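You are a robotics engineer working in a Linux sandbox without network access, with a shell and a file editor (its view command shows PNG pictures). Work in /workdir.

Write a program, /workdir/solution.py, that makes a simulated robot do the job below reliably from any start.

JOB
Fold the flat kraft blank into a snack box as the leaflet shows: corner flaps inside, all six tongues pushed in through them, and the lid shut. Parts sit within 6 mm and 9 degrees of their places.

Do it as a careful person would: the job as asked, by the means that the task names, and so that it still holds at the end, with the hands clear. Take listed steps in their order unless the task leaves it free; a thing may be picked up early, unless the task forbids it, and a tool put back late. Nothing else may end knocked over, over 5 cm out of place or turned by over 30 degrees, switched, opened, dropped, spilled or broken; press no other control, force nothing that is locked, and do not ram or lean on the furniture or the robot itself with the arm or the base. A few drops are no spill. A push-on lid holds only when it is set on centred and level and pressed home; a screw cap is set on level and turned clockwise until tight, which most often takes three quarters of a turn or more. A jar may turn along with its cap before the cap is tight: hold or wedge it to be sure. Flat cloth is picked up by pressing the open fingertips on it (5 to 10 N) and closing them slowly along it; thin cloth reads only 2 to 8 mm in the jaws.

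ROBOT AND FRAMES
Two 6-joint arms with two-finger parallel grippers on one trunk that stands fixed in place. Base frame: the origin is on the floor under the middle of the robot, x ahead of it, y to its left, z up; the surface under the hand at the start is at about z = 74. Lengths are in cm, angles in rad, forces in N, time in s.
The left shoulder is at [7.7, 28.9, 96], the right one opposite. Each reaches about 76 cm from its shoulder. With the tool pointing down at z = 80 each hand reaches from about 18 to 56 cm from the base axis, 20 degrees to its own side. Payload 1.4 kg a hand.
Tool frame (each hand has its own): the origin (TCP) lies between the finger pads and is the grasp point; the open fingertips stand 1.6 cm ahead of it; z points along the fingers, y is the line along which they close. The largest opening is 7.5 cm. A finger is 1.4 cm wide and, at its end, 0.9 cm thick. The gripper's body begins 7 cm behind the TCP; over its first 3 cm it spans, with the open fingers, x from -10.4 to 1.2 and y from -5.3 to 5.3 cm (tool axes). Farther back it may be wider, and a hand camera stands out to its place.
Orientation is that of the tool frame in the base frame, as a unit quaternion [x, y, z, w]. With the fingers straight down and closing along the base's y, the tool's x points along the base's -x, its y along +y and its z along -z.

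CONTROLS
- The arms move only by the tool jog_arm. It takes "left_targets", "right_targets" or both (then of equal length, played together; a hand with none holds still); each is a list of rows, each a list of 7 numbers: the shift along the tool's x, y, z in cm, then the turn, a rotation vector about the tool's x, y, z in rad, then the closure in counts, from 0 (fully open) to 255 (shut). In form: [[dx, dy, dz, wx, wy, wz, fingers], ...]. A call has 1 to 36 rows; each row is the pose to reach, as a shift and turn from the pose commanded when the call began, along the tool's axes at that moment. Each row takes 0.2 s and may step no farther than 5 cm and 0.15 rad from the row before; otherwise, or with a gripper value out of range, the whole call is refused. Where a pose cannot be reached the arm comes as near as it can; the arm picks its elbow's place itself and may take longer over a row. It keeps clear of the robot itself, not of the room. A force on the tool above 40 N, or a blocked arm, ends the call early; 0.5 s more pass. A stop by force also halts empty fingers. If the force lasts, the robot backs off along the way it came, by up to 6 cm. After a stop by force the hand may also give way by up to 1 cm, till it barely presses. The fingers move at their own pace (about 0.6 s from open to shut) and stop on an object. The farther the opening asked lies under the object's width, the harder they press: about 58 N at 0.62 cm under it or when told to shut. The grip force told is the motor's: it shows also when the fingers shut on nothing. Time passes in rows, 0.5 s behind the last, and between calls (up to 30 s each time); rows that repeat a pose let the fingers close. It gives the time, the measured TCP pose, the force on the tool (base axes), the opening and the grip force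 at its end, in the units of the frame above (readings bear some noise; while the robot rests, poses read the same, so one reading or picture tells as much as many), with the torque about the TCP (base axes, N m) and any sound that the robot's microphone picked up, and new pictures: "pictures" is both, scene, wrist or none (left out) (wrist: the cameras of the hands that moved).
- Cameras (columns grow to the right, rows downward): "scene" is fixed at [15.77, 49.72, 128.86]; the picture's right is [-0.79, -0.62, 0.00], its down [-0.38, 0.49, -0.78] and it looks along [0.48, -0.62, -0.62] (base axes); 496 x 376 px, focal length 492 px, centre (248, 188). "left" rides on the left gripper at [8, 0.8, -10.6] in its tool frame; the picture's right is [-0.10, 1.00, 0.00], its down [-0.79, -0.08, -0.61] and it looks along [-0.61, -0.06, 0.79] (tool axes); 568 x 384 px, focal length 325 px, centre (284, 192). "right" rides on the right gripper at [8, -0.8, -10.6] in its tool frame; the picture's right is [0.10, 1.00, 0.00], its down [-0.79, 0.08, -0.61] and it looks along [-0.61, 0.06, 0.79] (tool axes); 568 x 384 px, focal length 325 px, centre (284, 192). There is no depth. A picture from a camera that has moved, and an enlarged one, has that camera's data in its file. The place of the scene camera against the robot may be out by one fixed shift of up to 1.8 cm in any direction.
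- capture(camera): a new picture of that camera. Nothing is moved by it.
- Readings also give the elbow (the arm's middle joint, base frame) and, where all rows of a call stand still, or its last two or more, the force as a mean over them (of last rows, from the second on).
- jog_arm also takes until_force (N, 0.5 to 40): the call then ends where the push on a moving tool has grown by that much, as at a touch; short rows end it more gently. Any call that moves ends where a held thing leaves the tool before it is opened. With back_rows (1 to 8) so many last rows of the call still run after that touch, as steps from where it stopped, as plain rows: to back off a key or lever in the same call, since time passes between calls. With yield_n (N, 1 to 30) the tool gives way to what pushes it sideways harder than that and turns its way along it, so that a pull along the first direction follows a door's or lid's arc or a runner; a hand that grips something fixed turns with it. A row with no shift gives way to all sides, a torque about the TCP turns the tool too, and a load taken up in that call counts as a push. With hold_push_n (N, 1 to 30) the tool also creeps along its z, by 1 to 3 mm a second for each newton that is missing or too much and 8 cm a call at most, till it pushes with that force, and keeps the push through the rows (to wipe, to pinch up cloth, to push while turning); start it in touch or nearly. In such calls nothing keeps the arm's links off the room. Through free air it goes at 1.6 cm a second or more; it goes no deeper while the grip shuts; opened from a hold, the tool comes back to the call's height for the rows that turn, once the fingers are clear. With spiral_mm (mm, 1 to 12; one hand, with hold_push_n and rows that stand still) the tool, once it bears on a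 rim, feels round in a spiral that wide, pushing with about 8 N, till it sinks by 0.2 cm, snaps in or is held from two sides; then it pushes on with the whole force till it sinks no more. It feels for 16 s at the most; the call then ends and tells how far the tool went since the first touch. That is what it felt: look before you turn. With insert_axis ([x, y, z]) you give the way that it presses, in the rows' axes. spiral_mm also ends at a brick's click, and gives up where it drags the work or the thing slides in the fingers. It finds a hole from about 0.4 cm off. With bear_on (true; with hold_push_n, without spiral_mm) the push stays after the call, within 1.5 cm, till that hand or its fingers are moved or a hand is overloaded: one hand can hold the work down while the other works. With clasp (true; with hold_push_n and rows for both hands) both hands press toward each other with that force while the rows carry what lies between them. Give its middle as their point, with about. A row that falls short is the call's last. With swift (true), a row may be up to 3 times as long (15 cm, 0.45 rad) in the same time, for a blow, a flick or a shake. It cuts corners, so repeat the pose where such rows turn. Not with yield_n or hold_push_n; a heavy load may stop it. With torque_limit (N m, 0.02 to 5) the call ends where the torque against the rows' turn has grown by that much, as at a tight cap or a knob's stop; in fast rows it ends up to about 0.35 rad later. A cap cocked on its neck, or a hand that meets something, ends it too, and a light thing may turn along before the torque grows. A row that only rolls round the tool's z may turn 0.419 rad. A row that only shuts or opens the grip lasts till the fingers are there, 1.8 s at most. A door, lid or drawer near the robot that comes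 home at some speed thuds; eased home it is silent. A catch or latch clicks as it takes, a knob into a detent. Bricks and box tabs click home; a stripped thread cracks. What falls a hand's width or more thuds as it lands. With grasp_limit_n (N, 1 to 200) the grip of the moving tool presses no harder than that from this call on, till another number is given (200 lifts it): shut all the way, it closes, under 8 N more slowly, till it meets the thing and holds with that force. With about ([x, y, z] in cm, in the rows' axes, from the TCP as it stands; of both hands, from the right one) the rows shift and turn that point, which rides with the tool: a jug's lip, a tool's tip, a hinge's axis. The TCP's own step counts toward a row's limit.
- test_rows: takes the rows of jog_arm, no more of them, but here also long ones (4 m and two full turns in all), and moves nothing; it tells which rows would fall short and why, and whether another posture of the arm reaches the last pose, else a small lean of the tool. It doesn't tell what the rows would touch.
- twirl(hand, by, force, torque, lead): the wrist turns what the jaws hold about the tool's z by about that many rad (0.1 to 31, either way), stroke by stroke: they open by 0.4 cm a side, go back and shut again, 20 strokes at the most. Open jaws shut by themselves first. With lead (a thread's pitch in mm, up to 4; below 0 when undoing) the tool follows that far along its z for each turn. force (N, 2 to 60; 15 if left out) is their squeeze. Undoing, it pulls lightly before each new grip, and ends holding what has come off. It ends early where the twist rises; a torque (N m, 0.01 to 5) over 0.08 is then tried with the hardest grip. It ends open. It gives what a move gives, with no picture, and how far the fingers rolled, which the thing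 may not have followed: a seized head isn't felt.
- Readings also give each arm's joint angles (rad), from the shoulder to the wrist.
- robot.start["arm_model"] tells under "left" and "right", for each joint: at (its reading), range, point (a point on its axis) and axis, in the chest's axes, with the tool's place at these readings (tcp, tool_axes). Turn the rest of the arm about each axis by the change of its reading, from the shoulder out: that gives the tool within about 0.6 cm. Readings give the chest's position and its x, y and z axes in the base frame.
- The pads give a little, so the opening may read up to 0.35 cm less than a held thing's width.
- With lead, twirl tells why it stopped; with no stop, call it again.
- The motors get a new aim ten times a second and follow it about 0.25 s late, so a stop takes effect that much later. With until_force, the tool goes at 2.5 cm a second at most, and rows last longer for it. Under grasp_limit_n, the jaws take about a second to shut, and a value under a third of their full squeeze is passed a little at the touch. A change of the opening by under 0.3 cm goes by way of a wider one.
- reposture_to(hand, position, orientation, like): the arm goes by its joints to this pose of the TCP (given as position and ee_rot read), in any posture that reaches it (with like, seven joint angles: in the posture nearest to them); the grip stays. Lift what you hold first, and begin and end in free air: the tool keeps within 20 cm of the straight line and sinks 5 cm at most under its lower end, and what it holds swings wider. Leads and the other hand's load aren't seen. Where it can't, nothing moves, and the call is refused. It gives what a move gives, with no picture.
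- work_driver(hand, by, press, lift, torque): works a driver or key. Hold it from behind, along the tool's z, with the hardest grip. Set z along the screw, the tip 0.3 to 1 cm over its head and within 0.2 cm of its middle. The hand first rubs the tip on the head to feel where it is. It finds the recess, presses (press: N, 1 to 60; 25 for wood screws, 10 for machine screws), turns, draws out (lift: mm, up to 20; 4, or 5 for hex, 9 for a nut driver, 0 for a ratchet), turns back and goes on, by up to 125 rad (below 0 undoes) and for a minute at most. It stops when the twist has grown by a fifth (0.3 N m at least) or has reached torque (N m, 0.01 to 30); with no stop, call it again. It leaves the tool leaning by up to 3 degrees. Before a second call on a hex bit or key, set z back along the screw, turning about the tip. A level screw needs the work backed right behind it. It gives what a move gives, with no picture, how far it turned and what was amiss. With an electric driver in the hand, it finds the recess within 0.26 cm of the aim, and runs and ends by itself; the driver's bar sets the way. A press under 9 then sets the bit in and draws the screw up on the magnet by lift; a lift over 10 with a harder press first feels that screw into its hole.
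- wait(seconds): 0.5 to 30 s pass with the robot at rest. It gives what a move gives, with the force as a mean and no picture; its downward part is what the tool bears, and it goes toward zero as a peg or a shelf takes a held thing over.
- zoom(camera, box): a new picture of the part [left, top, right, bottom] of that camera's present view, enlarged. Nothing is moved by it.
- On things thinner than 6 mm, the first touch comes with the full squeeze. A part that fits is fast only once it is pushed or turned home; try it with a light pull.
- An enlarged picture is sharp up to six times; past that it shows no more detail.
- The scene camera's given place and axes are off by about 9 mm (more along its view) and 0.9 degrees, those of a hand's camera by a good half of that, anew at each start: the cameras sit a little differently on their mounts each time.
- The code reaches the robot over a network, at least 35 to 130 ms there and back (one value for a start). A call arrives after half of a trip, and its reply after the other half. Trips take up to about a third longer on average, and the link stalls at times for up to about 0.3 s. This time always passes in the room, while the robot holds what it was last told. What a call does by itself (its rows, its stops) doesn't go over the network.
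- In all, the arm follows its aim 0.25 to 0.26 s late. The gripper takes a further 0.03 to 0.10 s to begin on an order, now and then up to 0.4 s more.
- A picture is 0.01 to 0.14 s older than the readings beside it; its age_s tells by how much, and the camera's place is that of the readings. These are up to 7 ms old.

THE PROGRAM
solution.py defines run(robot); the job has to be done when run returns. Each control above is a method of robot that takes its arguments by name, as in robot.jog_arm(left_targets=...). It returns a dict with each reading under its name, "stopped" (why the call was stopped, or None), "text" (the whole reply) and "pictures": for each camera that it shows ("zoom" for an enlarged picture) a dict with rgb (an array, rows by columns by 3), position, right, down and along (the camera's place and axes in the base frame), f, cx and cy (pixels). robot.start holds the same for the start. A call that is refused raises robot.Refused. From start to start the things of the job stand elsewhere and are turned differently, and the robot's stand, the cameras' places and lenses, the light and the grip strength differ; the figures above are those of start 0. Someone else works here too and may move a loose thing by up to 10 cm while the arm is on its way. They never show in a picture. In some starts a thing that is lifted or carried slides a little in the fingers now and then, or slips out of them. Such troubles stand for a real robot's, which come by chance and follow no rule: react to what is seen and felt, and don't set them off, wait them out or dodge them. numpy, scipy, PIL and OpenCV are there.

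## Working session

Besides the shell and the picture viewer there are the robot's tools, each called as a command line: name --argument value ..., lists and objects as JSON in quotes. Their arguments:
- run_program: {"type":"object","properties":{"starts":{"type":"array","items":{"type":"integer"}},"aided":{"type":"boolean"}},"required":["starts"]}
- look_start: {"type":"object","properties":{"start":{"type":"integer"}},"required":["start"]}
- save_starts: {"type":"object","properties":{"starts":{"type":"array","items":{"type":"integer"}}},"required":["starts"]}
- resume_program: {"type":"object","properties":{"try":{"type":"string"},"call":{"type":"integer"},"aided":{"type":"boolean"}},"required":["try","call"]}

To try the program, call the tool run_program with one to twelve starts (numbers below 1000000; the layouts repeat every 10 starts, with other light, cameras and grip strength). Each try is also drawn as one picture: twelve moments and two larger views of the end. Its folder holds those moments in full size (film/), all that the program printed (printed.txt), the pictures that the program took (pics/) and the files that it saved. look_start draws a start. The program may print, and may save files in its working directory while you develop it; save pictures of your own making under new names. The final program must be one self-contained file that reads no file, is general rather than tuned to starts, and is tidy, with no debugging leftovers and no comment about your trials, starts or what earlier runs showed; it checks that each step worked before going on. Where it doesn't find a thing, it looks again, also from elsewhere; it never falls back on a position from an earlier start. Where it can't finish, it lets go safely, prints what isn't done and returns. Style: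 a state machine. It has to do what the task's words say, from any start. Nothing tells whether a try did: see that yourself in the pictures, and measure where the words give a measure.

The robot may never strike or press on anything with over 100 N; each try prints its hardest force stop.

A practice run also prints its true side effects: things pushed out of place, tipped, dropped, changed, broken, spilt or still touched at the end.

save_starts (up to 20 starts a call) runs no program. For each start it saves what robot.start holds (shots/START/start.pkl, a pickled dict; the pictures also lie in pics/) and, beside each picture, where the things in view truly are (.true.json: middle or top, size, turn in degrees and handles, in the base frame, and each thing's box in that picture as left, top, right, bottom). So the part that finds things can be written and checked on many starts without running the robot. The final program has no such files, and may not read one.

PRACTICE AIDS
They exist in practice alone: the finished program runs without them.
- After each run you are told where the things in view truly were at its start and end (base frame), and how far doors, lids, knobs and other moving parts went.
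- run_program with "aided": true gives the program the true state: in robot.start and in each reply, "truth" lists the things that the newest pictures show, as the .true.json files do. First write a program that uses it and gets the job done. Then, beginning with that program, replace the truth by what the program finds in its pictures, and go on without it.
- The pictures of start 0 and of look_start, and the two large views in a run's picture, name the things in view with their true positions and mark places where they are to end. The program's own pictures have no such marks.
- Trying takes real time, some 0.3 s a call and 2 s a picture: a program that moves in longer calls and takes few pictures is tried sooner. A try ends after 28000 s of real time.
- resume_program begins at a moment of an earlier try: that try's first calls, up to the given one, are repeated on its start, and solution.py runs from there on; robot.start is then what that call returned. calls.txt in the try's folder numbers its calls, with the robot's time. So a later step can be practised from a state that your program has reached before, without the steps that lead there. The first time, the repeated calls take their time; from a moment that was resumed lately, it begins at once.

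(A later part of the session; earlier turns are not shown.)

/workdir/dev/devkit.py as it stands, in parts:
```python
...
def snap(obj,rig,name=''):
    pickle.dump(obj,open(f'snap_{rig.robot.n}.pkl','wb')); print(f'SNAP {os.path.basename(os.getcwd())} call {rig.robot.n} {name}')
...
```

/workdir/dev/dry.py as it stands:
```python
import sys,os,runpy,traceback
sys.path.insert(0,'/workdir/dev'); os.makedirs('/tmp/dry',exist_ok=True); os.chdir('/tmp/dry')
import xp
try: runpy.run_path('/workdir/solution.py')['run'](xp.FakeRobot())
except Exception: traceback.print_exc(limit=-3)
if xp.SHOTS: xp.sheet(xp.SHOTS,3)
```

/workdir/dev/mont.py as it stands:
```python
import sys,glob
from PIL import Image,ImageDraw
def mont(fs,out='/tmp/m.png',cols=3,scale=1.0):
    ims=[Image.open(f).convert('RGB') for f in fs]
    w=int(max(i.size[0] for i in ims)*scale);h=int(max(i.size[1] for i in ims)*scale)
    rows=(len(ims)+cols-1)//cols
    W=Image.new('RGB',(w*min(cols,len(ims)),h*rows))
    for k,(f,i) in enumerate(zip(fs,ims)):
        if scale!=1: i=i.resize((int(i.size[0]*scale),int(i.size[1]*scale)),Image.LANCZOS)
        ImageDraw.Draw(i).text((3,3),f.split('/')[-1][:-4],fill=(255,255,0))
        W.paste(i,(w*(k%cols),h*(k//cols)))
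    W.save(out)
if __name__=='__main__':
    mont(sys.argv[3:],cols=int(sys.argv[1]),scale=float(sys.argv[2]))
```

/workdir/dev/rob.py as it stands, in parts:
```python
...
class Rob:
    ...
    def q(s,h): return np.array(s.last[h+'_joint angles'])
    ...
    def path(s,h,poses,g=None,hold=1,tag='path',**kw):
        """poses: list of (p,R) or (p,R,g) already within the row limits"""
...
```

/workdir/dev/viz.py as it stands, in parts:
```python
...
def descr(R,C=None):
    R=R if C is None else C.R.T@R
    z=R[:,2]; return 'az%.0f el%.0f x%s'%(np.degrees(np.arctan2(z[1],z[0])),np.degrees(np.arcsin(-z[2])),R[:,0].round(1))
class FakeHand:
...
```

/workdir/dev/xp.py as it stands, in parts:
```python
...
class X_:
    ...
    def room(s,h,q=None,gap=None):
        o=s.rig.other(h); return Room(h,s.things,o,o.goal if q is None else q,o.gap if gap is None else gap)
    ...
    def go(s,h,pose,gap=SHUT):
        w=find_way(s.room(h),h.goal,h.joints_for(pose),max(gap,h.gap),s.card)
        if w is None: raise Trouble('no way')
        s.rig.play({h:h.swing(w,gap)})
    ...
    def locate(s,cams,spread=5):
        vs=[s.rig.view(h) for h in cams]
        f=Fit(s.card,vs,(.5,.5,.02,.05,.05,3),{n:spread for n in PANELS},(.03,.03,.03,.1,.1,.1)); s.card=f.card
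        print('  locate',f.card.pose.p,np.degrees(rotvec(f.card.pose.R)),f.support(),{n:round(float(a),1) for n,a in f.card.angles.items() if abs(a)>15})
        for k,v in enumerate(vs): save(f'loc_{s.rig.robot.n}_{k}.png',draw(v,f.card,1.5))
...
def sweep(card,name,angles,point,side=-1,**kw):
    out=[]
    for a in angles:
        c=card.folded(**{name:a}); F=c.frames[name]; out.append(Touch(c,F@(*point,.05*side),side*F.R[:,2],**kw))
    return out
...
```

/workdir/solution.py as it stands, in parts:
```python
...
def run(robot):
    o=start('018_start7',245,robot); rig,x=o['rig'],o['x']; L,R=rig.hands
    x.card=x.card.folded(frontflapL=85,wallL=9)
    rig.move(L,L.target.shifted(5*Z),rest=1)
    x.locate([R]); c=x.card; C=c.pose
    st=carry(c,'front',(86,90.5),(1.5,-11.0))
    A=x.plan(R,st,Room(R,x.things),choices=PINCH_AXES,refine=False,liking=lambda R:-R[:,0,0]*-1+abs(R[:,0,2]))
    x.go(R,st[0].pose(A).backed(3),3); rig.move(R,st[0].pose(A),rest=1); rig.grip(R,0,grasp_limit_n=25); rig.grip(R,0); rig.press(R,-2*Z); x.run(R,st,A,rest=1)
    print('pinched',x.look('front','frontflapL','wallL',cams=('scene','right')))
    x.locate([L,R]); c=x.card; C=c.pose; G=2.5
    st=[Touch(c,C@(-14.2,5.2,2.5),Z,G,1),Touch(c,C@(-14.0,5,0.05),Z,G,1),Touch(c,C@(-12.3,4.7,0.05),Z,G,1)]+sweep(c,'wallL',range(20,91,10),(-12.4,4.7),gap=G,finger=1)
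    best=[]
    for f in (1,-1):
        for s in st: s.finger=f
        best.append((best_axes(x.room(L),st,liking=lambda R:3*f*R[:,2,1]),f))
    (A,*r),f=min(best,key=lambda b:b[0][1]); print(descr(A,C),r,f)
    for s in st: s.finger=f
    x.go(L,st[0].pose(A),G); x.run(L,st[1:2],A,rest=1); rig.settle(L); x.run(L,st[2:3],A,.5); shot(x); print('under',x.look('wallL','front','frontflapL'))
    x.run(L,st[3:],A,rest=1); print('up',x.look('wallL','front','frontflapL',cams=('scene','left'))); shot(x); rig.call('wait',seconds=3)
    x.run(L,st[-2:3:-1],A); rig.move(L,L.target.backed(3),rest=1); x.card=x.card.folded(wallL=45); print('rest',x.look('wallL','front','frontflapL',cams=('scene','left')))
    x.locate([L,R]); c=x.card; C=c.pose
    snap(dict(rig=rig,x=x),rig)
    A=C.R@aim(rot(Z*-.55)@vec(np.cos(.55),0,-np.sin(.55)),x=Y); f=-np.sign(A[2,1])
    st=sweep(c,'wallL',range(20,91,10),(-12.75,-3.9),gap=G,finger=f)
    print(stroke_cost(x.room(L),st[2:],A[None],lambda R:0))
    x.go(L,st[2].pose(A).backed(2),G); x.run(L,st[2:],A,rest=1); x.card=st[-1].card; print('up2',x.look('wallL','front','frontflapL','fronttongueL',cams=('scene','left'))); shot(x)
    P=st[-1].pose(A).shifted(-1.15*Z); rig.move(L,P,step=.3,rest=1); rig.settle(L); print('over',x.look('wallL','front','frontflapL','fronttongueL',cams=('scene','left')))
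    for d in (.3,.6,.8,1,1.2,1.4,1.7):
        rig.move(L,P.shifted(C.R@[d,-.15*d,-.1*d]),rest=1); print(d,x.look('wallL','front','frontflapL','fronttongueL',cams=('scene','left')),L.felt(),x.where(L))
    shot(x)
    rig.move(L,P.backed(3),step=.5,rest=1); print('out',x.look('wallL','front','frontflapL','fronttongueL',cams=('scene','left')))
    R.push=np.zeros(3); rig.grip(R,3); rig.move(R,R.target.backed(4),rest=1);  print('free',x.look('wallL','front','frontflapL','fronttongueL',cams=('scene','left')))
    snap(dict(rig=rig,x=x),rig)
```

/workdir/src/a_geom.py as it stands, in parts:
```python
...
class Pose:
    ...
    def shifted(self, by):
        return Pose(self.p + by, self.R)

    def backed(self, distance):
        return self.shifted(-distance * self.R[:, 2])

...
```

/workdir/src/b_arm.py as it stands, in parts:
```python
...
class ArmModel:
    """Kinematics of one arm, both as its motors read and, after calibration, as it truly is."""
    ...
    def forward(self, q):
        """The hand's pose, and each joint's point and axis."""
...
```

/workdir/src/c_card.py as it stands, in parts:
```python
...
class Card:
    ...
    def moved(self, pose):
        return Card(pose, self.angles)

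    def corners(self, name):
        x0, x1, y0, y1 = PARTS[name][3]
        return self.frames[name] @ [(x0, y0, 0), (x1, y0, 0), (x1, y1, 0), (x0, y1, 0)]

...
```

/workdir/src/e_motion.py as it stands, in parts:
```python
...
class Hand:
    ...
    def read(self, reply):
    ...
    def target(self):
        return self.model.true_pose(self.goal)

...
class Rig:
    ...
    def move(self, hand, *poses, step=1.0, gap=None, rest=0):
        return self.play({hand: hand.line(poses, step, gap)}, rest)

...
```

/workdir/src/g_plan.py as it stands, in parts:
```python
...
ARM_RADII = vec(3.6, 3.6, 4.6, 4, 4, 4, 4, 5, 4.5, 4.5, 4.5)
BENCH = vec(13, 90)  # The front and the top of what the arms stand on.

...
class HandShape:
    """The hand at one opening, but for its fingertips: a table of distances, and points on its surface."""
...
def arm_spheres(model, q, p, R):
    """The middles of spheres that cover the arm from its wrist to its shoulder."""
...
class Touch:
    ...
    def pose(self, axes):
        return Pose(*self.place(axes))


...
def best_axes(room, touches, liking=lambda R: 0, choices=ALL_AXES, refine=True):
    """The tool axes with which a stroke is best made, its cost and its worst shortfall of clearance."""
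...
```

View /tmp/v.png

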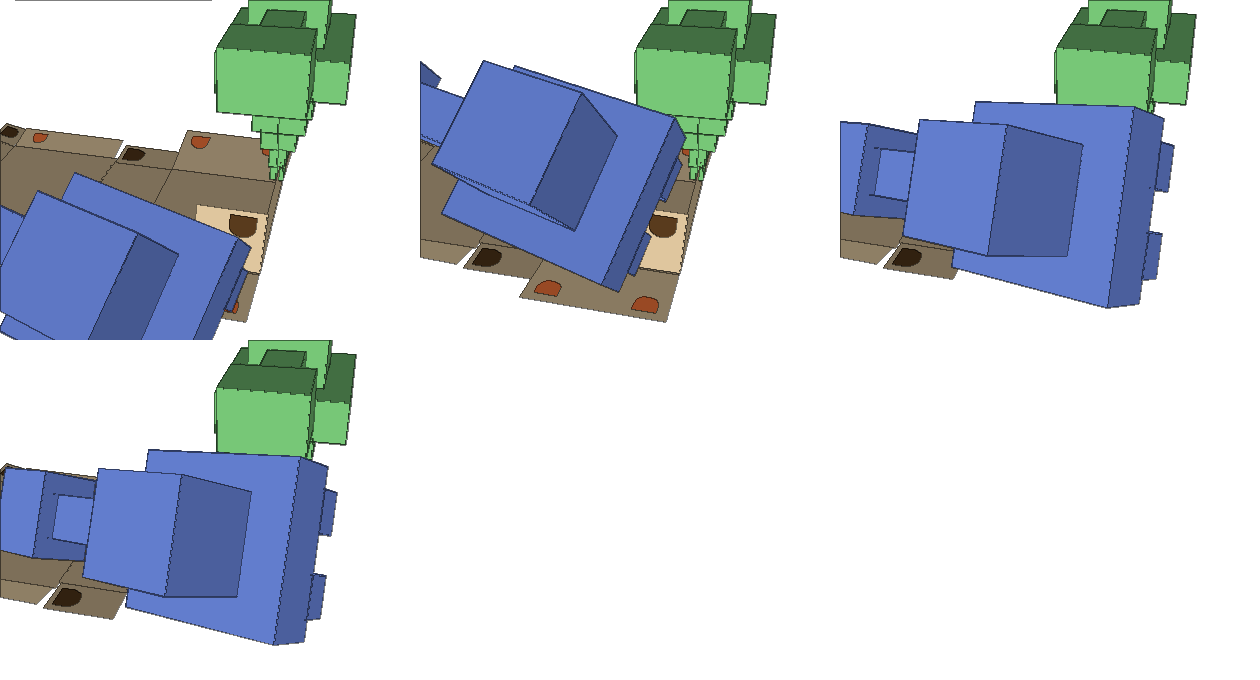

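```bash
cd /workdir; python3 - <<'E'
s=open('solution.py').read()
a=s.index("    A=C.R@aim(rot(Z*-.55)"); b=s.index("    x.go(L,st[2].pose(A).backed(2),G)")
s=s[:a]+"""    st=sweep(c,'wallL',range(20,91,10),(-12.75,-3.9),gap=G,finger=f)
    best=[]
    for f in (1,-1):
        for s in st: s.finger=f
        best.append((best_axes(x.room(L),st[2:],liking=lambda R:3*f*R[:,2,1]-6*R[:,:,2]@C.R[:,0]),f))
    (A,*r),f=min(best,key=lambda b:b[0][1]); print(descr(A,C),r,f)
    for s in st: s.finger=f
"""+s[b:]
open('solution.py','w').write(s)
E
python3 dev/dry.py
```

```text
  plan right az90 el86 x[-1. -0. -0.] cost -1.30 lack -1.66
pinched front=? frontflapL=? wallL=?
az-10 el48 x[0.3 1.  0.1] [np.float64(-1.341568735389175), np.float64(0.19900041818618774)] -1
under wallL=? front=? frontflapL=?
up wallL=? front=? frontflapL=?
rest wallL=? front=? frontflapL=?
SNAP dry call 267 
az17 el23 x[-0.3  0.9 -0.1] [np.float64(-8.115727630714433), np.float64(-0.2370012402534485)] -1
up2 wallL=? front=? frontflapL=? fronttongueL=?
over wallL=? front=? frontflapL=? fronttongueL=?
0.3 wallL=? front=? frontflapL=? fronttongueL=? [-1.1   0.8   0.79] [-6.34 -3.69  5.97]
0.6 wallL=? front=? frontflapL=? fronttongueL=? [-1.16  0.86  0.97] [-6.05 -3.72  5.87]
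0.8 wallL=? front=? frontflapL=? fronttongueL=? [-1.18  0.87  1.01] [-5.85 -3.75  5.84]
1 wallL=? front=? frontflapL=? fronttongueL=? [-1.19  0.88  1.03] [-5.65 -3.77  5.81]
1.2 wallL=? front=? frontflapL=? fronttongueL=? [-1.2   0.88  1.04] [-5.45 -3.8   5.78]
1.4 wallL=? front=? frontflapL=? fronttongueL=? [-1.2   0.88  1.05] [-5.25 -3.83  5.75]
1.7 wallL=? front=? frontflapL=? fronttongueL=? [-1.21  0.89  1.05] [-4.95 -3.88  5.72]
out wallL=? front=? frontflapL=? fronttongueL=?
free wallL=? front=? frontflapL=? fronttongueL=?
SNAP dry call 303 
```

resume_program --try "018_start7" --call 245 --aided true

```text
start 7: the program crashed; ended at 572 s after 13 calls; force stops 0; side effects: kraft front is still touched; picture: runs/021_start7/film.png
truly, at the start (base frame, cm): kraft snack box middle [44.6, -4.2, 74.0], turned -1.0 degrees; kraft snack box left back tongue middle [33.1, 0.0, 75.0], turned to -0.0 degrees (shut 65.0, open 0.0); kraft snack box left lid skirt middle [36.1, 13.9, 74.3], turned to 12.0 degrees (shut 90.0, open 0.0); kraft snack box left back corner flap middle [36.3, 4.5, 74.0], turned to 0.0 degrees (shut 90.0, open 0.0); kraft snack box left lid tongue middle [35.9, 17.7, 74.4], turned to -0.0 degrees (shut 36.0, open 0.0); kraft snack box left front corner flap middle [34.7, -12.6, 74.7], turned to -0.0 degrees (shut 90.0, open 0.0); kraft snack box left front tongue middle [32.9, -7.8, 75.0], turned to -0.0 degrees (shut 65.0, open 0.0); kraft snack box left lid corner flap middle [36.1, 21.2, 74.3], turned to -0.0 degrees (shut 90.0, open 0.0); kraft snack box left wall middle [34.7, -4.0, 74.7], turned to 11.9 degrees (shut 90.0, open 0.0); kraft snack box front wall middle [44.3, -13.0, 74.7], turned to 11.8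 degrees (shut 90.0, open 0.0); kraft snack box lid middle [45.0, 13.7, 74.0], turned to -0.0 degrees (shut 90.0, open 0.0); kraft snack box back wall middle [44.8, 4.7, 74.0], turned to -0.0 degrees (shut 90.0, open 0.0); large gold collar middle [43.5, -30.0, 75.7], turned -90.0 degrees; kraft snack box lid lip middle [45.2, 21.0, 74.4], turned to 12.0 degrees (shut 90.0, open 0.0); kraft snack box right front corner flap middle [54.0, -13.1, 74.7], turned to -0.0 degrees (shut 90.0, open 0.0); kraft snack box right back corner flap middle [53.2, 4.0, 74.0], turned to 0.0 degrees (shut 90.0, open 0.0)
truly, at the end (base frame, cm): kraft snack box middle [45.4, -5.0, 74.0], turned -1.0 degrees; kraft snack box front wall middle [45.3, -10.6, 77.2], turned to 90.4 degrees (shut 90.0, open 0.0); kraft snack box left back tongue middle [33.9, -0.8, 74.3], turned to -0.8 degrees (shut 65.0, open 0.0); kraft snack box left back corner flap middle [37.2, 3.7, 74.1], turned to 1.2 degrees (shut 90.0, open 0.0); kraft snack box left wall middle [35.5, -4.7, 74.2], turned to 2.6 degrees (shut 90.0, open 0.0); kraft snack box right front corner flap middle [54.9, -11.0, 77.0], turned to -3.0 degrees (shut 90.0, open 0.0); kraft snack box left front corner flap middle [38.3, -7.6, 77.0], turned to 84.4 degrees (shut 90.0, open 0.0); kraft snack box right front tongue middle [56.9, -9.1, 74.9], turned to -0.0 degrees (shut 65.0, open 0.0); kraft snack box right wall middle [55.3, -5.2, 74.6], turned to 10.4 degrees (shut 90.0, open 0.0); kraft snack box left lid skirt middle [36.9, 13.2, 74.4], turned to 12.0 degrees (shut 90.0, open 0.0); kraft snack box back wall middle [45.6, 3.9, 74.0], turned to -0.0 degrees (shut 90.0, open 0.0); kraft snack box right back tongue middle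 [57.1, -1.3, 74.9], turned to -0.0 degrees (shut 65.0, open 0.0); kraft snack box right back corner flap middle [54.1, 3.3, 74.1], turned to 0.9 degrees (shut 90.0, open 0.0); kraft snack box lid middle [45.9, 13.0, 74.0], turned to -0.0 degrees (shut 90.0, open 0.0); large gold collar middle [41.7, -28.6, 75.7], turned -106.0 degrees; kraft snack box left lid corner flap middle [37.0, 20.5, 74.4], turned to 0.7 degrees (shut 90.0, open 0.0)
truly, parts that move: kraft snack box left back tongue turns from 65 (shut) to 0 (open) degrees: -0 at the start, -0.8 to -0 on the way, -0.8 at the end; kraft snack box left lid skirt turns from 90 (shut) to 0 (open) degrees: 12 at the start, 12 to 12 on the way, 12 at the end; kraft snack box left back corner flap turns from 90 (shut) to 0 (open) degrees: 0 at the start, 0 to 1.3 on the way, 1.2 at the end; kraft snack box left lid tongue turns from 36 (shut) to 0 (open) degrees: -0 at the start, -0 to -0 on the way, -0 at the end; kraft snack box left front corner flap turns from 90 (shut) to 0 (open) degrees: -0 at the start, -0 to 85.1 on the way, 84.4 at the end; kraft snack box left front tongue turns from 65 (shut) to 0 (open) degrees: -0 at the start, -0 to 1.4 on the way, 1.4 at the end; kraft snack box left lid corner flap turns from 90 (shut) to 0 (open) degrees: -0 at the start, -0 to 0.7 on the way, 0.7 at the end; kraft snack box left wall turns from 90 (shut) to 0 (open) degrees: 11.9 at the start, 0 to 11.9 on the way, 2.6 at the end
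  locate [44.98 -4.34 74.03] [-0.   -0.02 -1.25] (265, 701) {'front': 86.2, 'frontflapL': 83.1}
  plan right az90 el86 x[-1. -0. -0.] cost -1.30 lack -1.66
pinched front=90.4 frontflapL=84.4 wallL=2.5 box=[45.4, -5.0, 74.1] -1.0 t0
  locate [44.74 -4.54 74.02] [ 0.01 -0.02 -0.76] (596, 614) {'front': 91.6, 'frontflapL': 83.8}
az-10 el48 x[0.2 1.  0.1] [np.float64(-1.614951391665401), np.float64(0.11615718901157379)] -1
  NOTE 258 None ["left hand out of reach, approached as far as the arm can: row 15 (row 15: the arm would meet the robot's body; short by 0.3 cm and 0.087 rad)"]
Traceback (most recent call last):
  File "solution.py", line 21, in run
    x.go(L,st[0].pose(A),G); x.run(L,st[1:2],A,rest=1); rig.settle(L); x.run(L,st[2:3],A,.5); shot(x); print('under',x.look('wallL','front','frontflapL'))
    ~~~~^^^^^^^^^^^^^^^^^^^
  File "/workdir/dev/xp.py", line 15, in go
    s.rig.play({h:h.swing(w,gap)})
    ~~~~~~~~~~^^^^^^^^^^^^^^^^^^^^
  File "/workdir/src/e_motion.py", line 131, in play
    raise Trouble(f"a move ended early: {reply['stopped'] or reply['text']}")
e_motion.Trouble: a move ended early: time_s: 571.9
left_position: [31.8, -0.44, 79.58]
left_ee_rot: [-0.037, 0.917, -0.25, 0.309]
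left_force: [-0.8, 1.6, 0.8]
left_moment: [-0.08, 0.02, -0.02]
left_opening: 2.5
left_gripper_force: 0.0
left_joint angles: [0.848, 0.386, 0.0, 2.484, -0.536, 1.724, 0.864]
left_elbow: [13.96, 20.97, 120.68]
left hand out of reach, approached as far as the arm can: row 15 (row 15: the arm would meet the robot's body; short by 0.3 cm and 0.087 rad)
right_position: [46.76, -10.41, 80.67]
right_ee_rot: [-0.006, 1.0, -0.005, -0.003]
right_force: [-2.2, -1.1, 0.3]
right_moment: [0.04, 0.03, 0.02]
right_opening: 0.0
right_gripper_force: 38.4
right_joint angles: [0.414, 1.037, 0.0, 0.965, 1.15, 1.58, 0.4]
right_elbow: [28.85, -19.88, 109.49]
left joints allow a turn about the tool's z of: [2.967, 0.0]
chest position: [-0.01, 0.0, 96.01]
chest axes: [[1.0, 0.0, 0.0], [0.0, 1.0, 0.0], [0.0, 0.0, 1.0]]
```

```bash
cd /workdir; python3 - <<'E'
import sys; sys.path.insert(0,'dev')
from xp import *
m=ArmModel(1); q=vec(0.848,0.386,2.484,-0.536,1.724,0.864)
P,pts,ax=m.forward(q); print(P.p,descr(P.R)); print(pts)
print(arm_spheres(m,q[None],P.p[None],P.R[None]))
print('cam',P@(8,0.8,-12.2),P@(10.8,0,-15.8), 'body',P@HandShape.of(2.5).corners[np.argsort((P@HandShape.of(2.5).corners)[:,0])[:5]])
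E
grep -rh "robot's body" runs/*/printed.txt | head -20; cat dev/rob.py | head -60
```

```text
[32.76 -1.13 78.48] az-37 el43 x[-0.8 -0.2 -0.5]
[[  6.    30.    91.9 ]
 [  7.32  28.5   96.  ]
 [ 13.9   21.05 120.46]
 [ 22.07  11.78  98.47]
 [ 27.41   5.72  96.2 ]
 [ 27.66   6.25  90.96]]
[[[ 25.61   7.77  93.35]
  [ 28.35   4.66  97.69]
  [ 22.07  11.78  98.47]
  [ 20.43  13.63 102.86]
  [ 18.8   15.49 107.26]
  [ 17.17  17.34 111.66]
  [ 15.53  19.19 116.06]
  [ 13.9   21.05 120.46]
  [ 12.25  22.91 114.34]
  [ 10.61  24.77 108.23]
  [  8.97  26.64 102.11]]]
cam [19.23  3.08 82.04] [14.79  3.32 83.34] body [[14.54  0.79 84.74]
 [15.04  5.85 81.95]
 [17.12 -1.12 81.73]
 [17.62  3.94 78.94]
 [18.24  1.82 87.26]]
  NOTE 258 None ["left hand out of reach, approached as far as the arm can: row 8 (row 8: the arm would meet the robot's body; short by 0.3 cm and 0.07 rad)"]
left hand out of reach, approached as far as the arm can: row 8 (row 8: the arm would meet the robot's body; short by 0.3 cm and 0.07 rad)
left hand would fall short: row 2, 3, 4, 5, 6, 7, 8, 9, 10, 11, 12, 13 (row 2: the arm would meet the robot's body; short by 12.0 cm and 0.0 rad; no clear posture reaches the last pose from here)
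left hand would fall short: row 16, 17, 18, 19, 20, 21, 22, 23, 24, 25, 26, 27, 28, 29, 30, 31, 32, 33, 34, 35 (row 16: the arm would meet the robot's body; short by 0.8 cm and 0.0 rad; no clear posture reaches the last pose from here)
  NOTE 258 None ["left hand out of reach, approached as far as the arm can: row 15 (row 15: the arm would meet the robot's body; short by 0.3 cm and 0.087 rad)"]
left hand out of reach, approached as far as the arm can: row 15 (row 15: the arm would meet the robot's body; short by 0.3 cm and 0.087 rad)
import numpy as np, pickle, time
from scipy.spatial.transform import Rotation as Rot
np.set_printoptions(precision=2,suppress=True,linewidth=200)
def rv(v): return Rot.from_rotvec(np.asarray(v,float)).as_matrix()
def logR(R): return Rot.from_matrix(R).as_rotvec()
def unit(v): v=np.asarray(v,float); return v/np.linalg.norm(v)
def frame(z,x=None,y=None):
    z=unit(z)
    if x is not None:
        x=unit(np.asarray(x,float)-z*np.dot(x,z)); y=np.cross(z,x)
    else:
        y=unit(np.asarray(y,float)-z*np.dot(y,z)); x=np.cross(y,z)
    return np.c_[x,y,z]
DOWN=np.diag([-1.,1,-1])
class Rob:
    def __init__(s,robot):
        s.r=robot; s.last=robot.start; s.log=[]
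        s.cmd={h:s.pose(h) for h in ('left','right')}
        s.grip={h:0 for h in ('left','right')}
        s.keep('start',robot.start)
    def keep(s,tag,r):
        if 'left_position' in r: s.last=r
        s.log.append(dict(tag=tag,r=r,last={k:v for k,v in s.last.items() if k not in('pictures','truth')},cmd=dict(s.cmd),grip=dict(s.grip)))
        return r
    def save(s,name='log.pkl'):
        pickle.dump(s.log,open(name,'wb'))
    def pose(s,h):
        return np.array(s.last[h+'_position'],float),Rot.from_quat(s.last[h+'_ee_rot']).as_matrix()
    def q(s,h): return np.array(s.last[h+'_joint angles'])
    def move(s,h,p,R=None,g=None,step=2.5,rstep=.12,hold=1,tag='move',**kw):
        p0,R0=s.cmd[h]; p=np.asarray(p,float); R=R0 if R is None else R
        if g is not None: s.grip[h]=g
        d=R0.T@(p-p0); w=logR(R0.T@R)
        n=max(1,int(np.ceil(max(np.linalg.norm(d)/step,np.linalg.norm(w)/rstep))))
        if n+hold>36:
            s.move(h,(p+p0)/2,R0@rv(w/2),step=step,rstep=rstep,hold=0,**kw)
            return s.move(h,p,R,step=step,rstep=rstep,hold=hold,tag=tag,**kw)
        rows=[[*map(float,d*min(1,k/n)),*map(float,w*min(1,k/n)),int(s.grip[h])] for k in range(1,n+1+hold)]
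        r=s.r.jog_arm(**{h+'_targets':rows},**kw)
        s.cmd[h]=(p,R)
        if r['stopped']: print('STOP',r['stopped'])
        return s.keep(tag,r)
    def err(s,h):
        p,R=s.pose(h); pc,Rc=s.cmd[h]
        return p-pc, np.degrees(logR(R@Rc.T))
    def cap(s,c,tag='cap'): return s.keep(tag,s.r.capture(camera=c))
    def zoom(s,c,box,tag='zoom'):
        H,W=s.r.start['pictures'][c]['rgb'].shape[:2] if c in s.r.start.get('pictures',{}) else ((376,496) if c=='scene' else (384,568))
        l,t,r,b=box; w=min(r-l,W); h=min(b-t,H); l=min(max(l,0),W-w); t=min(max(t,0),H-h)
        return s.keep(tag,s.r.zoom(camera=c,box=[int(l),int(t),int(l+w),int(t+h)]))
    def path(s,h,poses,g=None,hold=1,tag='path',**kw):
        """poses: list of (p,R) or (p,R,g) already within the row limits"""
        if g is not None: s.grip[h]=g
        poses=list(poses)+[poses[-1]]*hold
        for i in range(0,len(poses),36):
            p0,R0=s.cmd[h]; rows=[]
            for P in poses[i:i+36]:
                if len(P)>2: s.grip[h]=P[2]
                rows.append([*map(float,R0.T@(P[0]-p0)),*map(float,logR(R0.T@P[1])),int(s.grip[h])])
            r=s.r.jog_arm(**{h+'_targets':rows},**kw)
```

View /workdir/runs/021_start7/film.png

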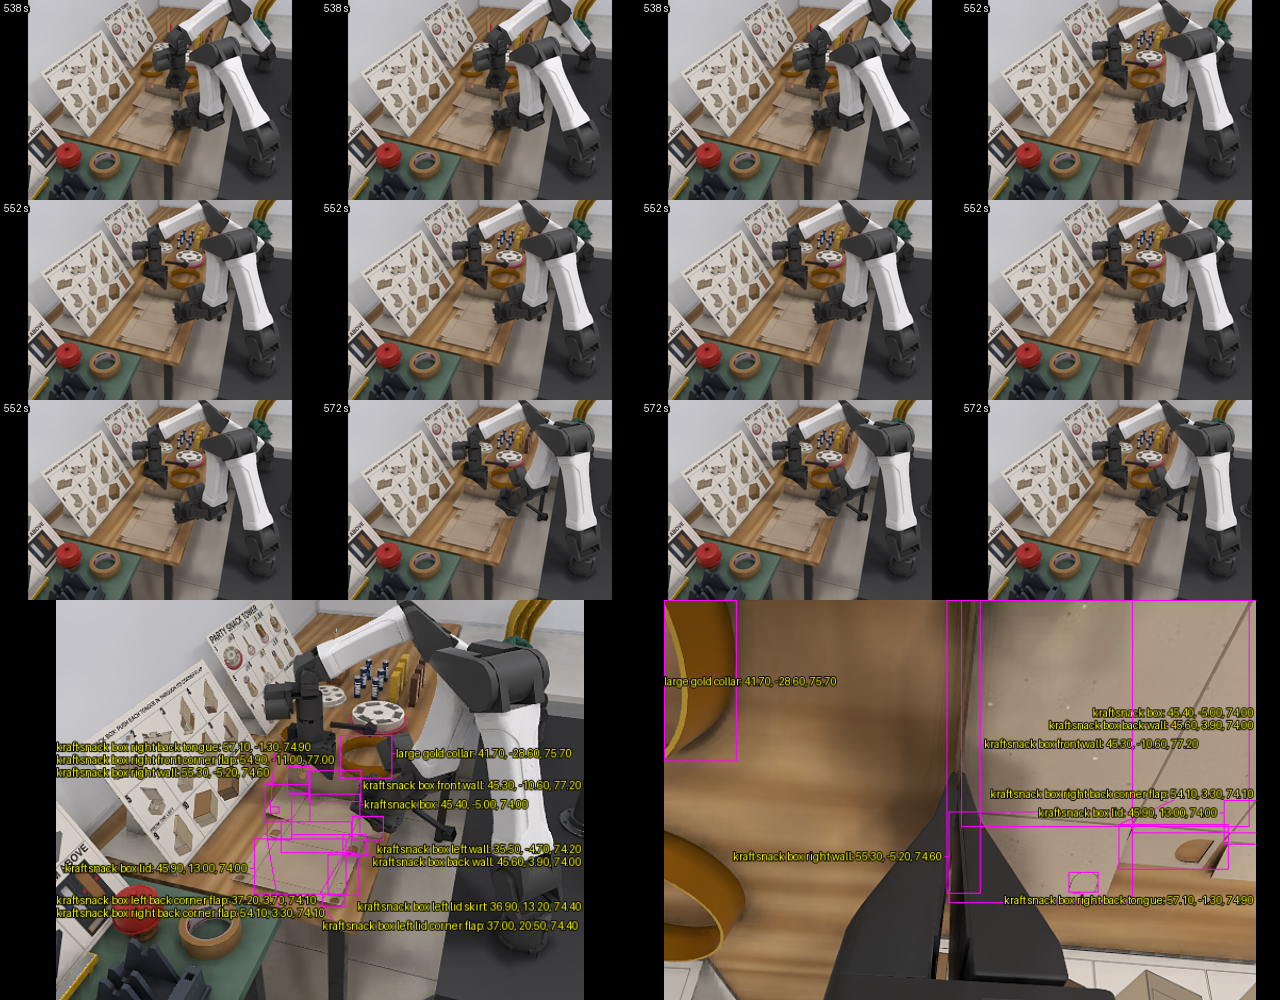

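```bash
cd /workdir; sed -i 's/^BENCH = vec(13, 90)/BENCH = vec(14.2, 90.5)/' src/g_plan.py; python3 - <<'E'
s=open('/workdir/solution.py').read()
s=s.replace("    x.locate([L,R]); c=x.card; C=c.pose; G=2.5","    x.locate([L,R]); c=x.card; C=c.pose; G=2.5; snap(dict(rig=rig,x=x),rig)")
open('/workdir/solution.py','w').write(s)
E
python3 dev/dry.py | head -12
```

```text
  plan right az90 el86 x[-1. -0. -0.] cost -1.30 lack -1.66
pinched front=? frontflapL=? wallL=?
SNAP dry call 254 
az-76 el27 x[-1.  -0.2 -0.1] [np.float64(-1.2643999331236584), np.float64(0.4169991612434387)] 1
under wallL=? front=? frontflapL=?
up wallL=? front=? frontflapL=?
rest wallL=? front=? frontflapL=?
SNAP dry call 267 
az16 el31 x[-0.2  1.   0.1] [np.float64(-7.516104543882445), np.float64(-0.013985661060982313)] -1Traceback (most recent call last):
  File "/workdir/dev/dry.py", line 4, in <module>
    try: runpy.run_path('/workdir/solution.py')['run'](xp.FakeRobot())
         ~~~~~~~~~~~~~~~~~~~~~~~~~~~~~~~~~~~~~~~~~~~~~^^^^^^^^^^^^^^^^
  File "/workdir/solution.py", line 33, in run
    x.go(L,st[2].pose(A).backed(2),G); x.run(L,st[2:],A,rest=1); x.card=st[-1].card; print('up2',x.look('wallL','front','frontflapL','fronttongueL',cams=('scene','left'))); shot(x)
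    ~~~~^^^^^^^^^^^^^^^^^^^^^^^^^^^^^
  File "/workdir/dev/xp.py", line 14, in go
    if w is None: raise Trouble('no way')
                  ^^^^^^^^^^^^^^^^^^^^^^^
e_motion.Trouble: no way
```

```bash
cd /workdir; python3 - <<'E'
s=open('/workdir/solution.py').read()
s=s.replace("    print('pinched'","    rig.move(R,R.target.shifted(3.5*X),step=.5,rest=1); x.card=x.card.moved(x.card.pose.shifted(3.5*X))\n    print('pinched'")
open('/workdir/solution.py','w').write(s)
E
python3 dev/dry.py | head -12
```

```text
  plan right az90 el86 x[-1. -0. -0.] cost -1.30 lack -1.66
pinched front=? frontflapL=? wallL=?
SNAP dry call 255 
az-2 el39 x[-0.3 -0.9 -0.3] [np.float64(-1.7362330069668763), np.float64(-0.01900041662156582)] 1
under wallL=? front=? frontflapL=?
up wallL=? front=? frontflapL=?
rest wallL=? front=? frontflapL=?
SNAP dry call 268 
az15 el19 x[-0.2  1.   0.1] [np.float64(-8.372048712721421), np.float64(-0.1982400419985879)] -1Traceback (most recent call last):
  File "/workdir/dev/dry.py", line 4, in <module>
    try: runpy.run_path('/workdir/solution.py')['run'](xp.FakeRobot())
         ~~~~~~~~~~~~~~~~~~~~~~~~~~~~~~~~~~~~~~~~~~~~~^^^^^^^^^^^^^^^^
  File "/workdir/solution.py", line 34, in run
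    x.go(L,st[2].pose(A).backed(2),G); x.run(L,st[2:],A,rest=1); x.card=st[-1].card; print('up2',x.look('wallL','front','frontflapL','fronttongueL',cams=('scene','left'))); shot(x)
    ~~~~^^^^^^^^^^^^^^^^^^^^^^^^^^^^^
  File "/workdir/dev/xp.py", line 14, in go
    if w is None: raise Trouble('no way')
                  ^^^^^^^^^^^^^^^^^^^^^^^
e_motion.Trouble: no way
```

```bash
cd /workdir; sed -i 's/for f in (1,-1):/for f in (-1,):/' solution.py; python3 dev/dry.py | head -12
```

```text
  plan right az90 el86 x[-1. -0. -0.] cost -1.30 lack -1.66
pinched front=? frontflapL=? wallL=?
SNAP dry call 255 
az-0 el47 x[0.3 0.9 0.2] [np.float64(-1.5895667626664949), np.float64(0.10568176327136153)] -1
under wallL=? front=? frontflapL=?
up wallL=? front=? frontflapL=?
rest wallL=? front=? frontflapL=?
SNAP dry call 268 
az15 el19 x[-0.2  1.   0.1] [np.float64(-8.372048712721421), np.float64(-0.1982400419985879)] -1
up2 wallL=? front=? frontflapL=? fronttongueL=?
over wallL=? front=? frontflapL=? fronttongueL=?
0.3 wallL=? front=? frontflapL=? fronttongueL=? [-1.19  0.82  0.88] [-6.31 -3.91  5.95]Traceback (most recent call last):
  File "/workdir/src/e_motion.py", line 135, in move
    return self.play({hand: hand.line(poses, step, gap)}, rest)
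                            ~~~~~~~~~^^^^^^^^^^^^^^^^^^
  File "/workdir/src/e_motion.py", line 75, in line
    track += [self.joints_for(last.toward(pose, (k + 1) / count)) for k in range(count)]
              ~~~~~~~~~~~~~~~^^^^^^^^^^^^^^^^^^^^^^^^^^^^^^^^^^^^
  File "/workdir/src/e_motion.py", line 48, in joints_for
    raise Trouble(f"the {self.name} hand cannot reach {pose.p.round(1)}")
e_motion.Trouble: the right hand cannot reach [ 49.7 -10.   81.3]
```

```bash
cd /workdir; sed -i 's/rig.move(R,R.target.backed(4),rest=1)/rig.move(R,R.target.shifted(vec(-3,0,3)),rest=1)/' solution.py; python3 dev/dry.py | tail -4
```

```text
1.7 wallL=? front=? frontflapL=? fronttongueL=? [-1.25  0.86  0.99] [-4.92 -4.11  5.75]
out wallL=? front=? frontflapL=? fronttongueL=?
free wallL=? front=? frontflapL=? fronttongueL=?
SNAP dry call 304 
```

resume_program --try "018_start7" --call 245 --aided true

```text
start 7: the program crashed; ended at 581 s after 14 calls; force stops 0; side effects: kraft front is still touched; picture: runs/022_start7/film.png
truly, at the start (base frame, cm): kraft snack box middle [44.6, -4.2, 74.0], turned -1.0 degrees; kraft snack box left back tongue middle [33.1, 0.0, 75.0], turned to -0.0 degrees (shut 65.0, open 0.0); kraft snack box left lid skirt middle [36.1, 13.9, 74.3], turned to 12.0 degrees (shut 90.0, open 0.0); kraft snack box left back corner flap middle [36.3, 4.5, 74.0], turned to 0.0 degrees (shut 90.0, open 0.0); kraft snack box left lid tongue middle [35.9, 17.7, 74.4], turned to -0.0 degrees (shut 36.0, open 0.0); kraft snack box left front corner flap middle [34.7, -12.6, 74.7], turned to -0.0 degrees (shut 90.0, open 0.0); kraft snack box left front tongue middle [32.9, -7.8, 75.0], turned to -0.0 degrees (shut 65.0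, open 0.0); kraft snack box left lid corner flap middle [36.1, 21.2, 74.3], turned to -0.0 degrees (shut 90.0, open 0.0); kraft snack box left wall middle [34.7, -4.0, 74.7], turned to 11.9 degrees (shut 90.0, open 0.0); kraft snack box front wall middle [44.3, -13.0, 74.7], turned to 11.8 degrees (shut 90.0, open 0.0); kraft snack box lid middle [45.0, 13.7, 74.0], turned to -0.0 degrees (shut 90.0, open 0.0); kraft snack box back wall middle [44.8, 4.7, 74.0], turned to -0.0 degrees (shut 90.0, open 0.0); large gold collar middle [43.5, -30.0, 75.7], turned -90.0 degrees; kraft snack box lid lip middle [45.2, 21.0, 74.4], turned to 12.0 degrees (shut 90.0, open 0.0); kraft snack box right front corner flap middle [54.0, -13.1, 74.7], turned to -0.0 degrees (shut 90.0, open 0.0); kraft snack box right back corner flap middle [53.2, 4.0, 74.0], turned to 0.0 degrees (shut 90.0, open 0.0)
truly, at the end (base frame, cm): kraft snack box middle [48.8, -4.7, 74.0], turned -1.0 degrees; kraft snack box front wall middle [48.7, -10.4, 77.2], turned to 90.4 degrees (shut 90.0, open 0.0); kraft snack box right front corner flap middle [58.4, -10.7, 77.0], turned to -3.0 degrees (shut 90.0, open 0.0); kraft snack box left front corner flap middle [41.7, -7.4, 77.0], turned to 84.4 degrees (shut 90.0, open 0.0); kraft snack box right front tongue middle [60.3, -8.8, 74.9], turned to -0.0 degrees (shut 65.0, open 0.0); kraft snack box right wall middle [58.7, -4.9, 74.6], turned to 10.4 degrees (shut 90.0, open 0.0); kraft snack box left back tongue middle [37.3, -0.6, 74.2], turned to -0.8 degrees (shut 65.0, open 0.0); kraft snack box left wall middle [38.9, -4.5, 74.2], turned to 2.5 degrees (shut 90.0, open 0.0); kraft snack box left back corner flap middle [40.6, 4.0, 74.1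], turned to 1.1 degrees (shut 90.0, open 0.0); kraft snack box left front tongue middle [37.1, -8.4, 74.3], turned to 1.4 degrees (shut 65.0, open 0.0); kraft snack box right back tongue middle [60.5, -1.0, 74.9], turned to -0.0 degrees (shut 65.0, open 0.0); kraft snack box back wall middle [49.0, 4.2, 74.1], turned to -0.0 degrees (shut 90.0, open 0.0); kraft snack box right back corner flap middle [57.4, 3.6, 74.1], turned to 0.9 degrees (shut 90.0, open 0.0); kraft snack box left lid skirt middle [40.2, 13.4, 74.4], turned to 12.0 degrees (shut 90.0, open 0.0); large gold collar middle [41.7, -28.6, 75.7], turned -106.0 degrees; kraft snack box lid middle [49.2, 13.3, 74.0], turned to -0.0 degrees (shut 90.0, open 0.0)
truly, parts that move: kraft snack box left back tongue turns from 65 (shut) to 0 (open) degrees: -0 at the start, -0.8 to -0 on the way, -0.8 at the end; kraft snack box left lid skirt turns from 90 (shut) to 0 (open) degrees: 12 at the start, 12 to 12 on the way, 12 at the end; kraft snack box left back corner flap turns from 90 (shut) to 0 (open) degrees: 0 at the start, 0 to 1.3 on the way, 1.1 at the end; kraft snack box left lid tongue turns from 36 (shut) to 0 (open) degrees: -0 at the start, -0 to -0 on the way, -0 at the end; kraft snack box left front corner flap turns from 90 (shut) to 0 (open) degrees: -0 at the start, -0 to 85.1 on the way, 84.4 at the end; kraft snack box left front tongue turns from 65 (shut) to 0 (open) degrees: -0 at the start, -0 to 1.4 on the way, 1.4 at the end; kraft snack box left lid corner flap turns from 90 (shut) to 0 (open) degrees: -0 at the start, -0 to 0.7 on the way, 0.7 at the end; kraft snack box left wall turns from 90 (shut) to 0 (open) degrees: 11.9 at the start, 0 to 11.9 on the way, 2.5 at the end
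  locate [44.98 -4.34 74.03] [-0.   -0.02 -1.25] (265, 701) {'front': 86.2, 'frontflapL': 83.1}
  plan right az90 el86 x[-1. -0. -0.] cost -1.30 lack -1.66
pinched front=90.5 frontflapL=84.4 wallL=2.5 box=[48.8, -4.7, 74.0] -1.0 t0
  locate [48.25 -4.29 74.02] [-0.01 -0.04 -0.59] (583, 643) {'front': 91.7, 'frontflapL': 83.1}
SNAP 022_start7 call 258 
az2 el42 x[0.1 1.  0.1] [np.float64(-2.1885614126006216), np.float64(-0.01900041662156582)] -1
  NOTE 259 None ['left hand out of reach, approached as far as the arm can: row 23 (row 23: the arm would meet the other arm; short by 0.6 cm and 0.07 rad)']
Traceback (most recent call last):
  File "solution.py", line 22, in run
    x.go(L,st[0].pose(A),G); x.run(L,st[1:2],A,rest=1); rig.settle(L); x.run(L,st[2:3],A,.5); shot(x); print('under',x.look('wallL','front','frontflapL'))
    ~~~~^^^^^^^^^^^^^^^^^^^
  File "/workdir/dev/xp.py", line 15, in go
    s.rig.play({h:h.swing(w,gap)})
    ~~~~~~~~~~^^^^^^^^^^^^^^^^^^^^
  File "/workdir/src/e_motion.py", line 131, in play
    raise Trouble(f"a move ended early: {reply['stopped'] or reply['text']}")
e_motion.Trouble: a move ended early: time_s: 581.2
left_position: [33.57, -1.32, 86.49]
left_ee_rot: [0.584, 0.755, 0.115, 0.274]
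left_force: [-0.2, 0.7, -1.5]
left_moment: [-0.07, 0.03, 0.01]
left_opening: 2.52
left_gripper_force: 0.1
left_joint angles: [1.044, 0.421, 0.0, 1.887, 0.379, 1.983, -0.37]
left_elbow: [12.62, 18.89, 120.08]
left hand out of reach, approached as far as the arm can: row 23 (row 23: the arm would meet the other arm; short by 0.6 cm and 0.07 rad)
right_position: [50.22, -10.34, 80.84]
right_ee_rot: [-0.007, 1.0, -0.006, -0.002]
right_force: [-2.0, -0.3, 1.5]
right_moment: [0.02, -0.01, 0.02]
right_opening: 0.0
right_gripper_force: 37.9
right_joint angles: [0.387, 1.309, 0.0, 0.424, 1.417, 1.58, 0.375]
right_elbow: [31.55, -19.65, 103.04]
left joints allow a turn about the tool's z of: [1.745, 0.0]
chest position: [-0.01, 0.0, 96.01]
chest axes: [[1.0, 0.0, 0.0], [0.0, 1.0, 0.0], [0.0, 0.0, 1.0]]
```

```bash
cd /workdir; cat > /tmp/a.py <<'E'
import sys; sys.path.insert(0,'/workdir/dev')
from xp import *
L,R=FakeHand('left'),FakeHand('right')
for h in (L,R): h.model.cal[:]=0
ql=vec(1.044,0.421,1.887,0.379,1.983,-0.37); qr=vec(0.387,1.309,0.424,1.417,1.58,0.375)
Pl,pl,_=L.model.forward(ql); Pr,pr,_=R.model.forward(qr)
print(Pl.p,descr(Pl.R),Pr.p,descr(Pr.R)); print(pl,pr)
sl=arm_spheres(L.model,ql[None],Pl.p[None],Pl.R[None])[0]; sr=arm_spheres(R.model,qr[None],Pr.p[None],Pr.R[None])[0]
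print(np.linalg.norm(sl[:,None]-sr,axis=2).round(1)[:5])
a=Pl@HandShape.of(2.5).skin; b=Pr@HandShape.of(0).skin
d=np.linalg.norm(a[:,None]-b,axis=2); i,j=np.unravel_index(d.argmin(),d.shape); print(d.min(),HandShape.of(2.5).skin[i],HandShape.of(0).skin[j])
d=np.linalg.norm(a[:,None]-sr,axis=2); i,j=np.unravel_index(d.argmin(),d.shape); print(d.min(),HandShape.of(2.5).skin[i],j)
d=np.linalg.norm(b[:,None]-sl,axis=2); i,j=np.unravel_index(d.argmin(),d.shape); print(d.min(),HandShape.of(0).skin[i],j)
E
python3 /tmp/a.py
```

```text
[34.48 -1.54 85.19] az-15 el55 x[-0.2  0.9 -0.3] [ 50.22 -10.42  79.19] az-110 el89 x[-1. -0.  0.]
[[  6.    30.    91.9 ]
 [  7.01  28.27  96.  ]
 [ 12.43  18.94 120.09]
 [ 23.58  -0.22 108.07]
 [ 27.    -6.1  103.15]
 [ 27.13  -3.54  98.54]] [[  6.   -30.    91.9 ]
 [  7.85 -29.25  96.  ]
 [ 31.47 -19.62 102.83]
 [ 54.75 -10.13 104.8 ]
 [ 58.35  -8.66  97.36]
 [ 54.68 -10.19  93.9 ]]
[[30.6 35.6 30.6 26.6 23.1 20.3 18.4 17.8 19.  22.2 26.7]
 [27.7 33.  27.  22.6 18.6 15.2 13.  12.5 14.8 19.2 24.7]
 [34.4 39.  32.9 29.3 26.1 23.6 22.1 21.6 23.  26.  30.2]
 [38.4 42.6 36.6 33.3 30.5 28.3 26.9 26.5 27.6 30.2 33.9]
 [42.6 46.6 40.5 37.6 35.  33.1 31.9 31.4 32.4 34.6 37.9]]
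3.4841590379290186 [-7.8   3.45 -4.7 ] [ 10.8    2.9  -14.33]
10.221794125484044 [-10.4   5.3 -11.6] 6
14.658433274500695 [ 10.8   2.9 -15.8] 1
```

```bash
cd /workdir; ls runs/022_start7/film; python3 dev/mont.py 1 1.5 runs/022_start7/film/$(ls runs/022_start7/film | sed -n 12p)
```

```text
00_538s.png
01_538s.png
02_538s.png
03_554s.png
04_554s.png
05_554s.png
06_554s.png
07_554s.png
08_554s.png
09_581s.png
10_581s.png
11_581s.png
```

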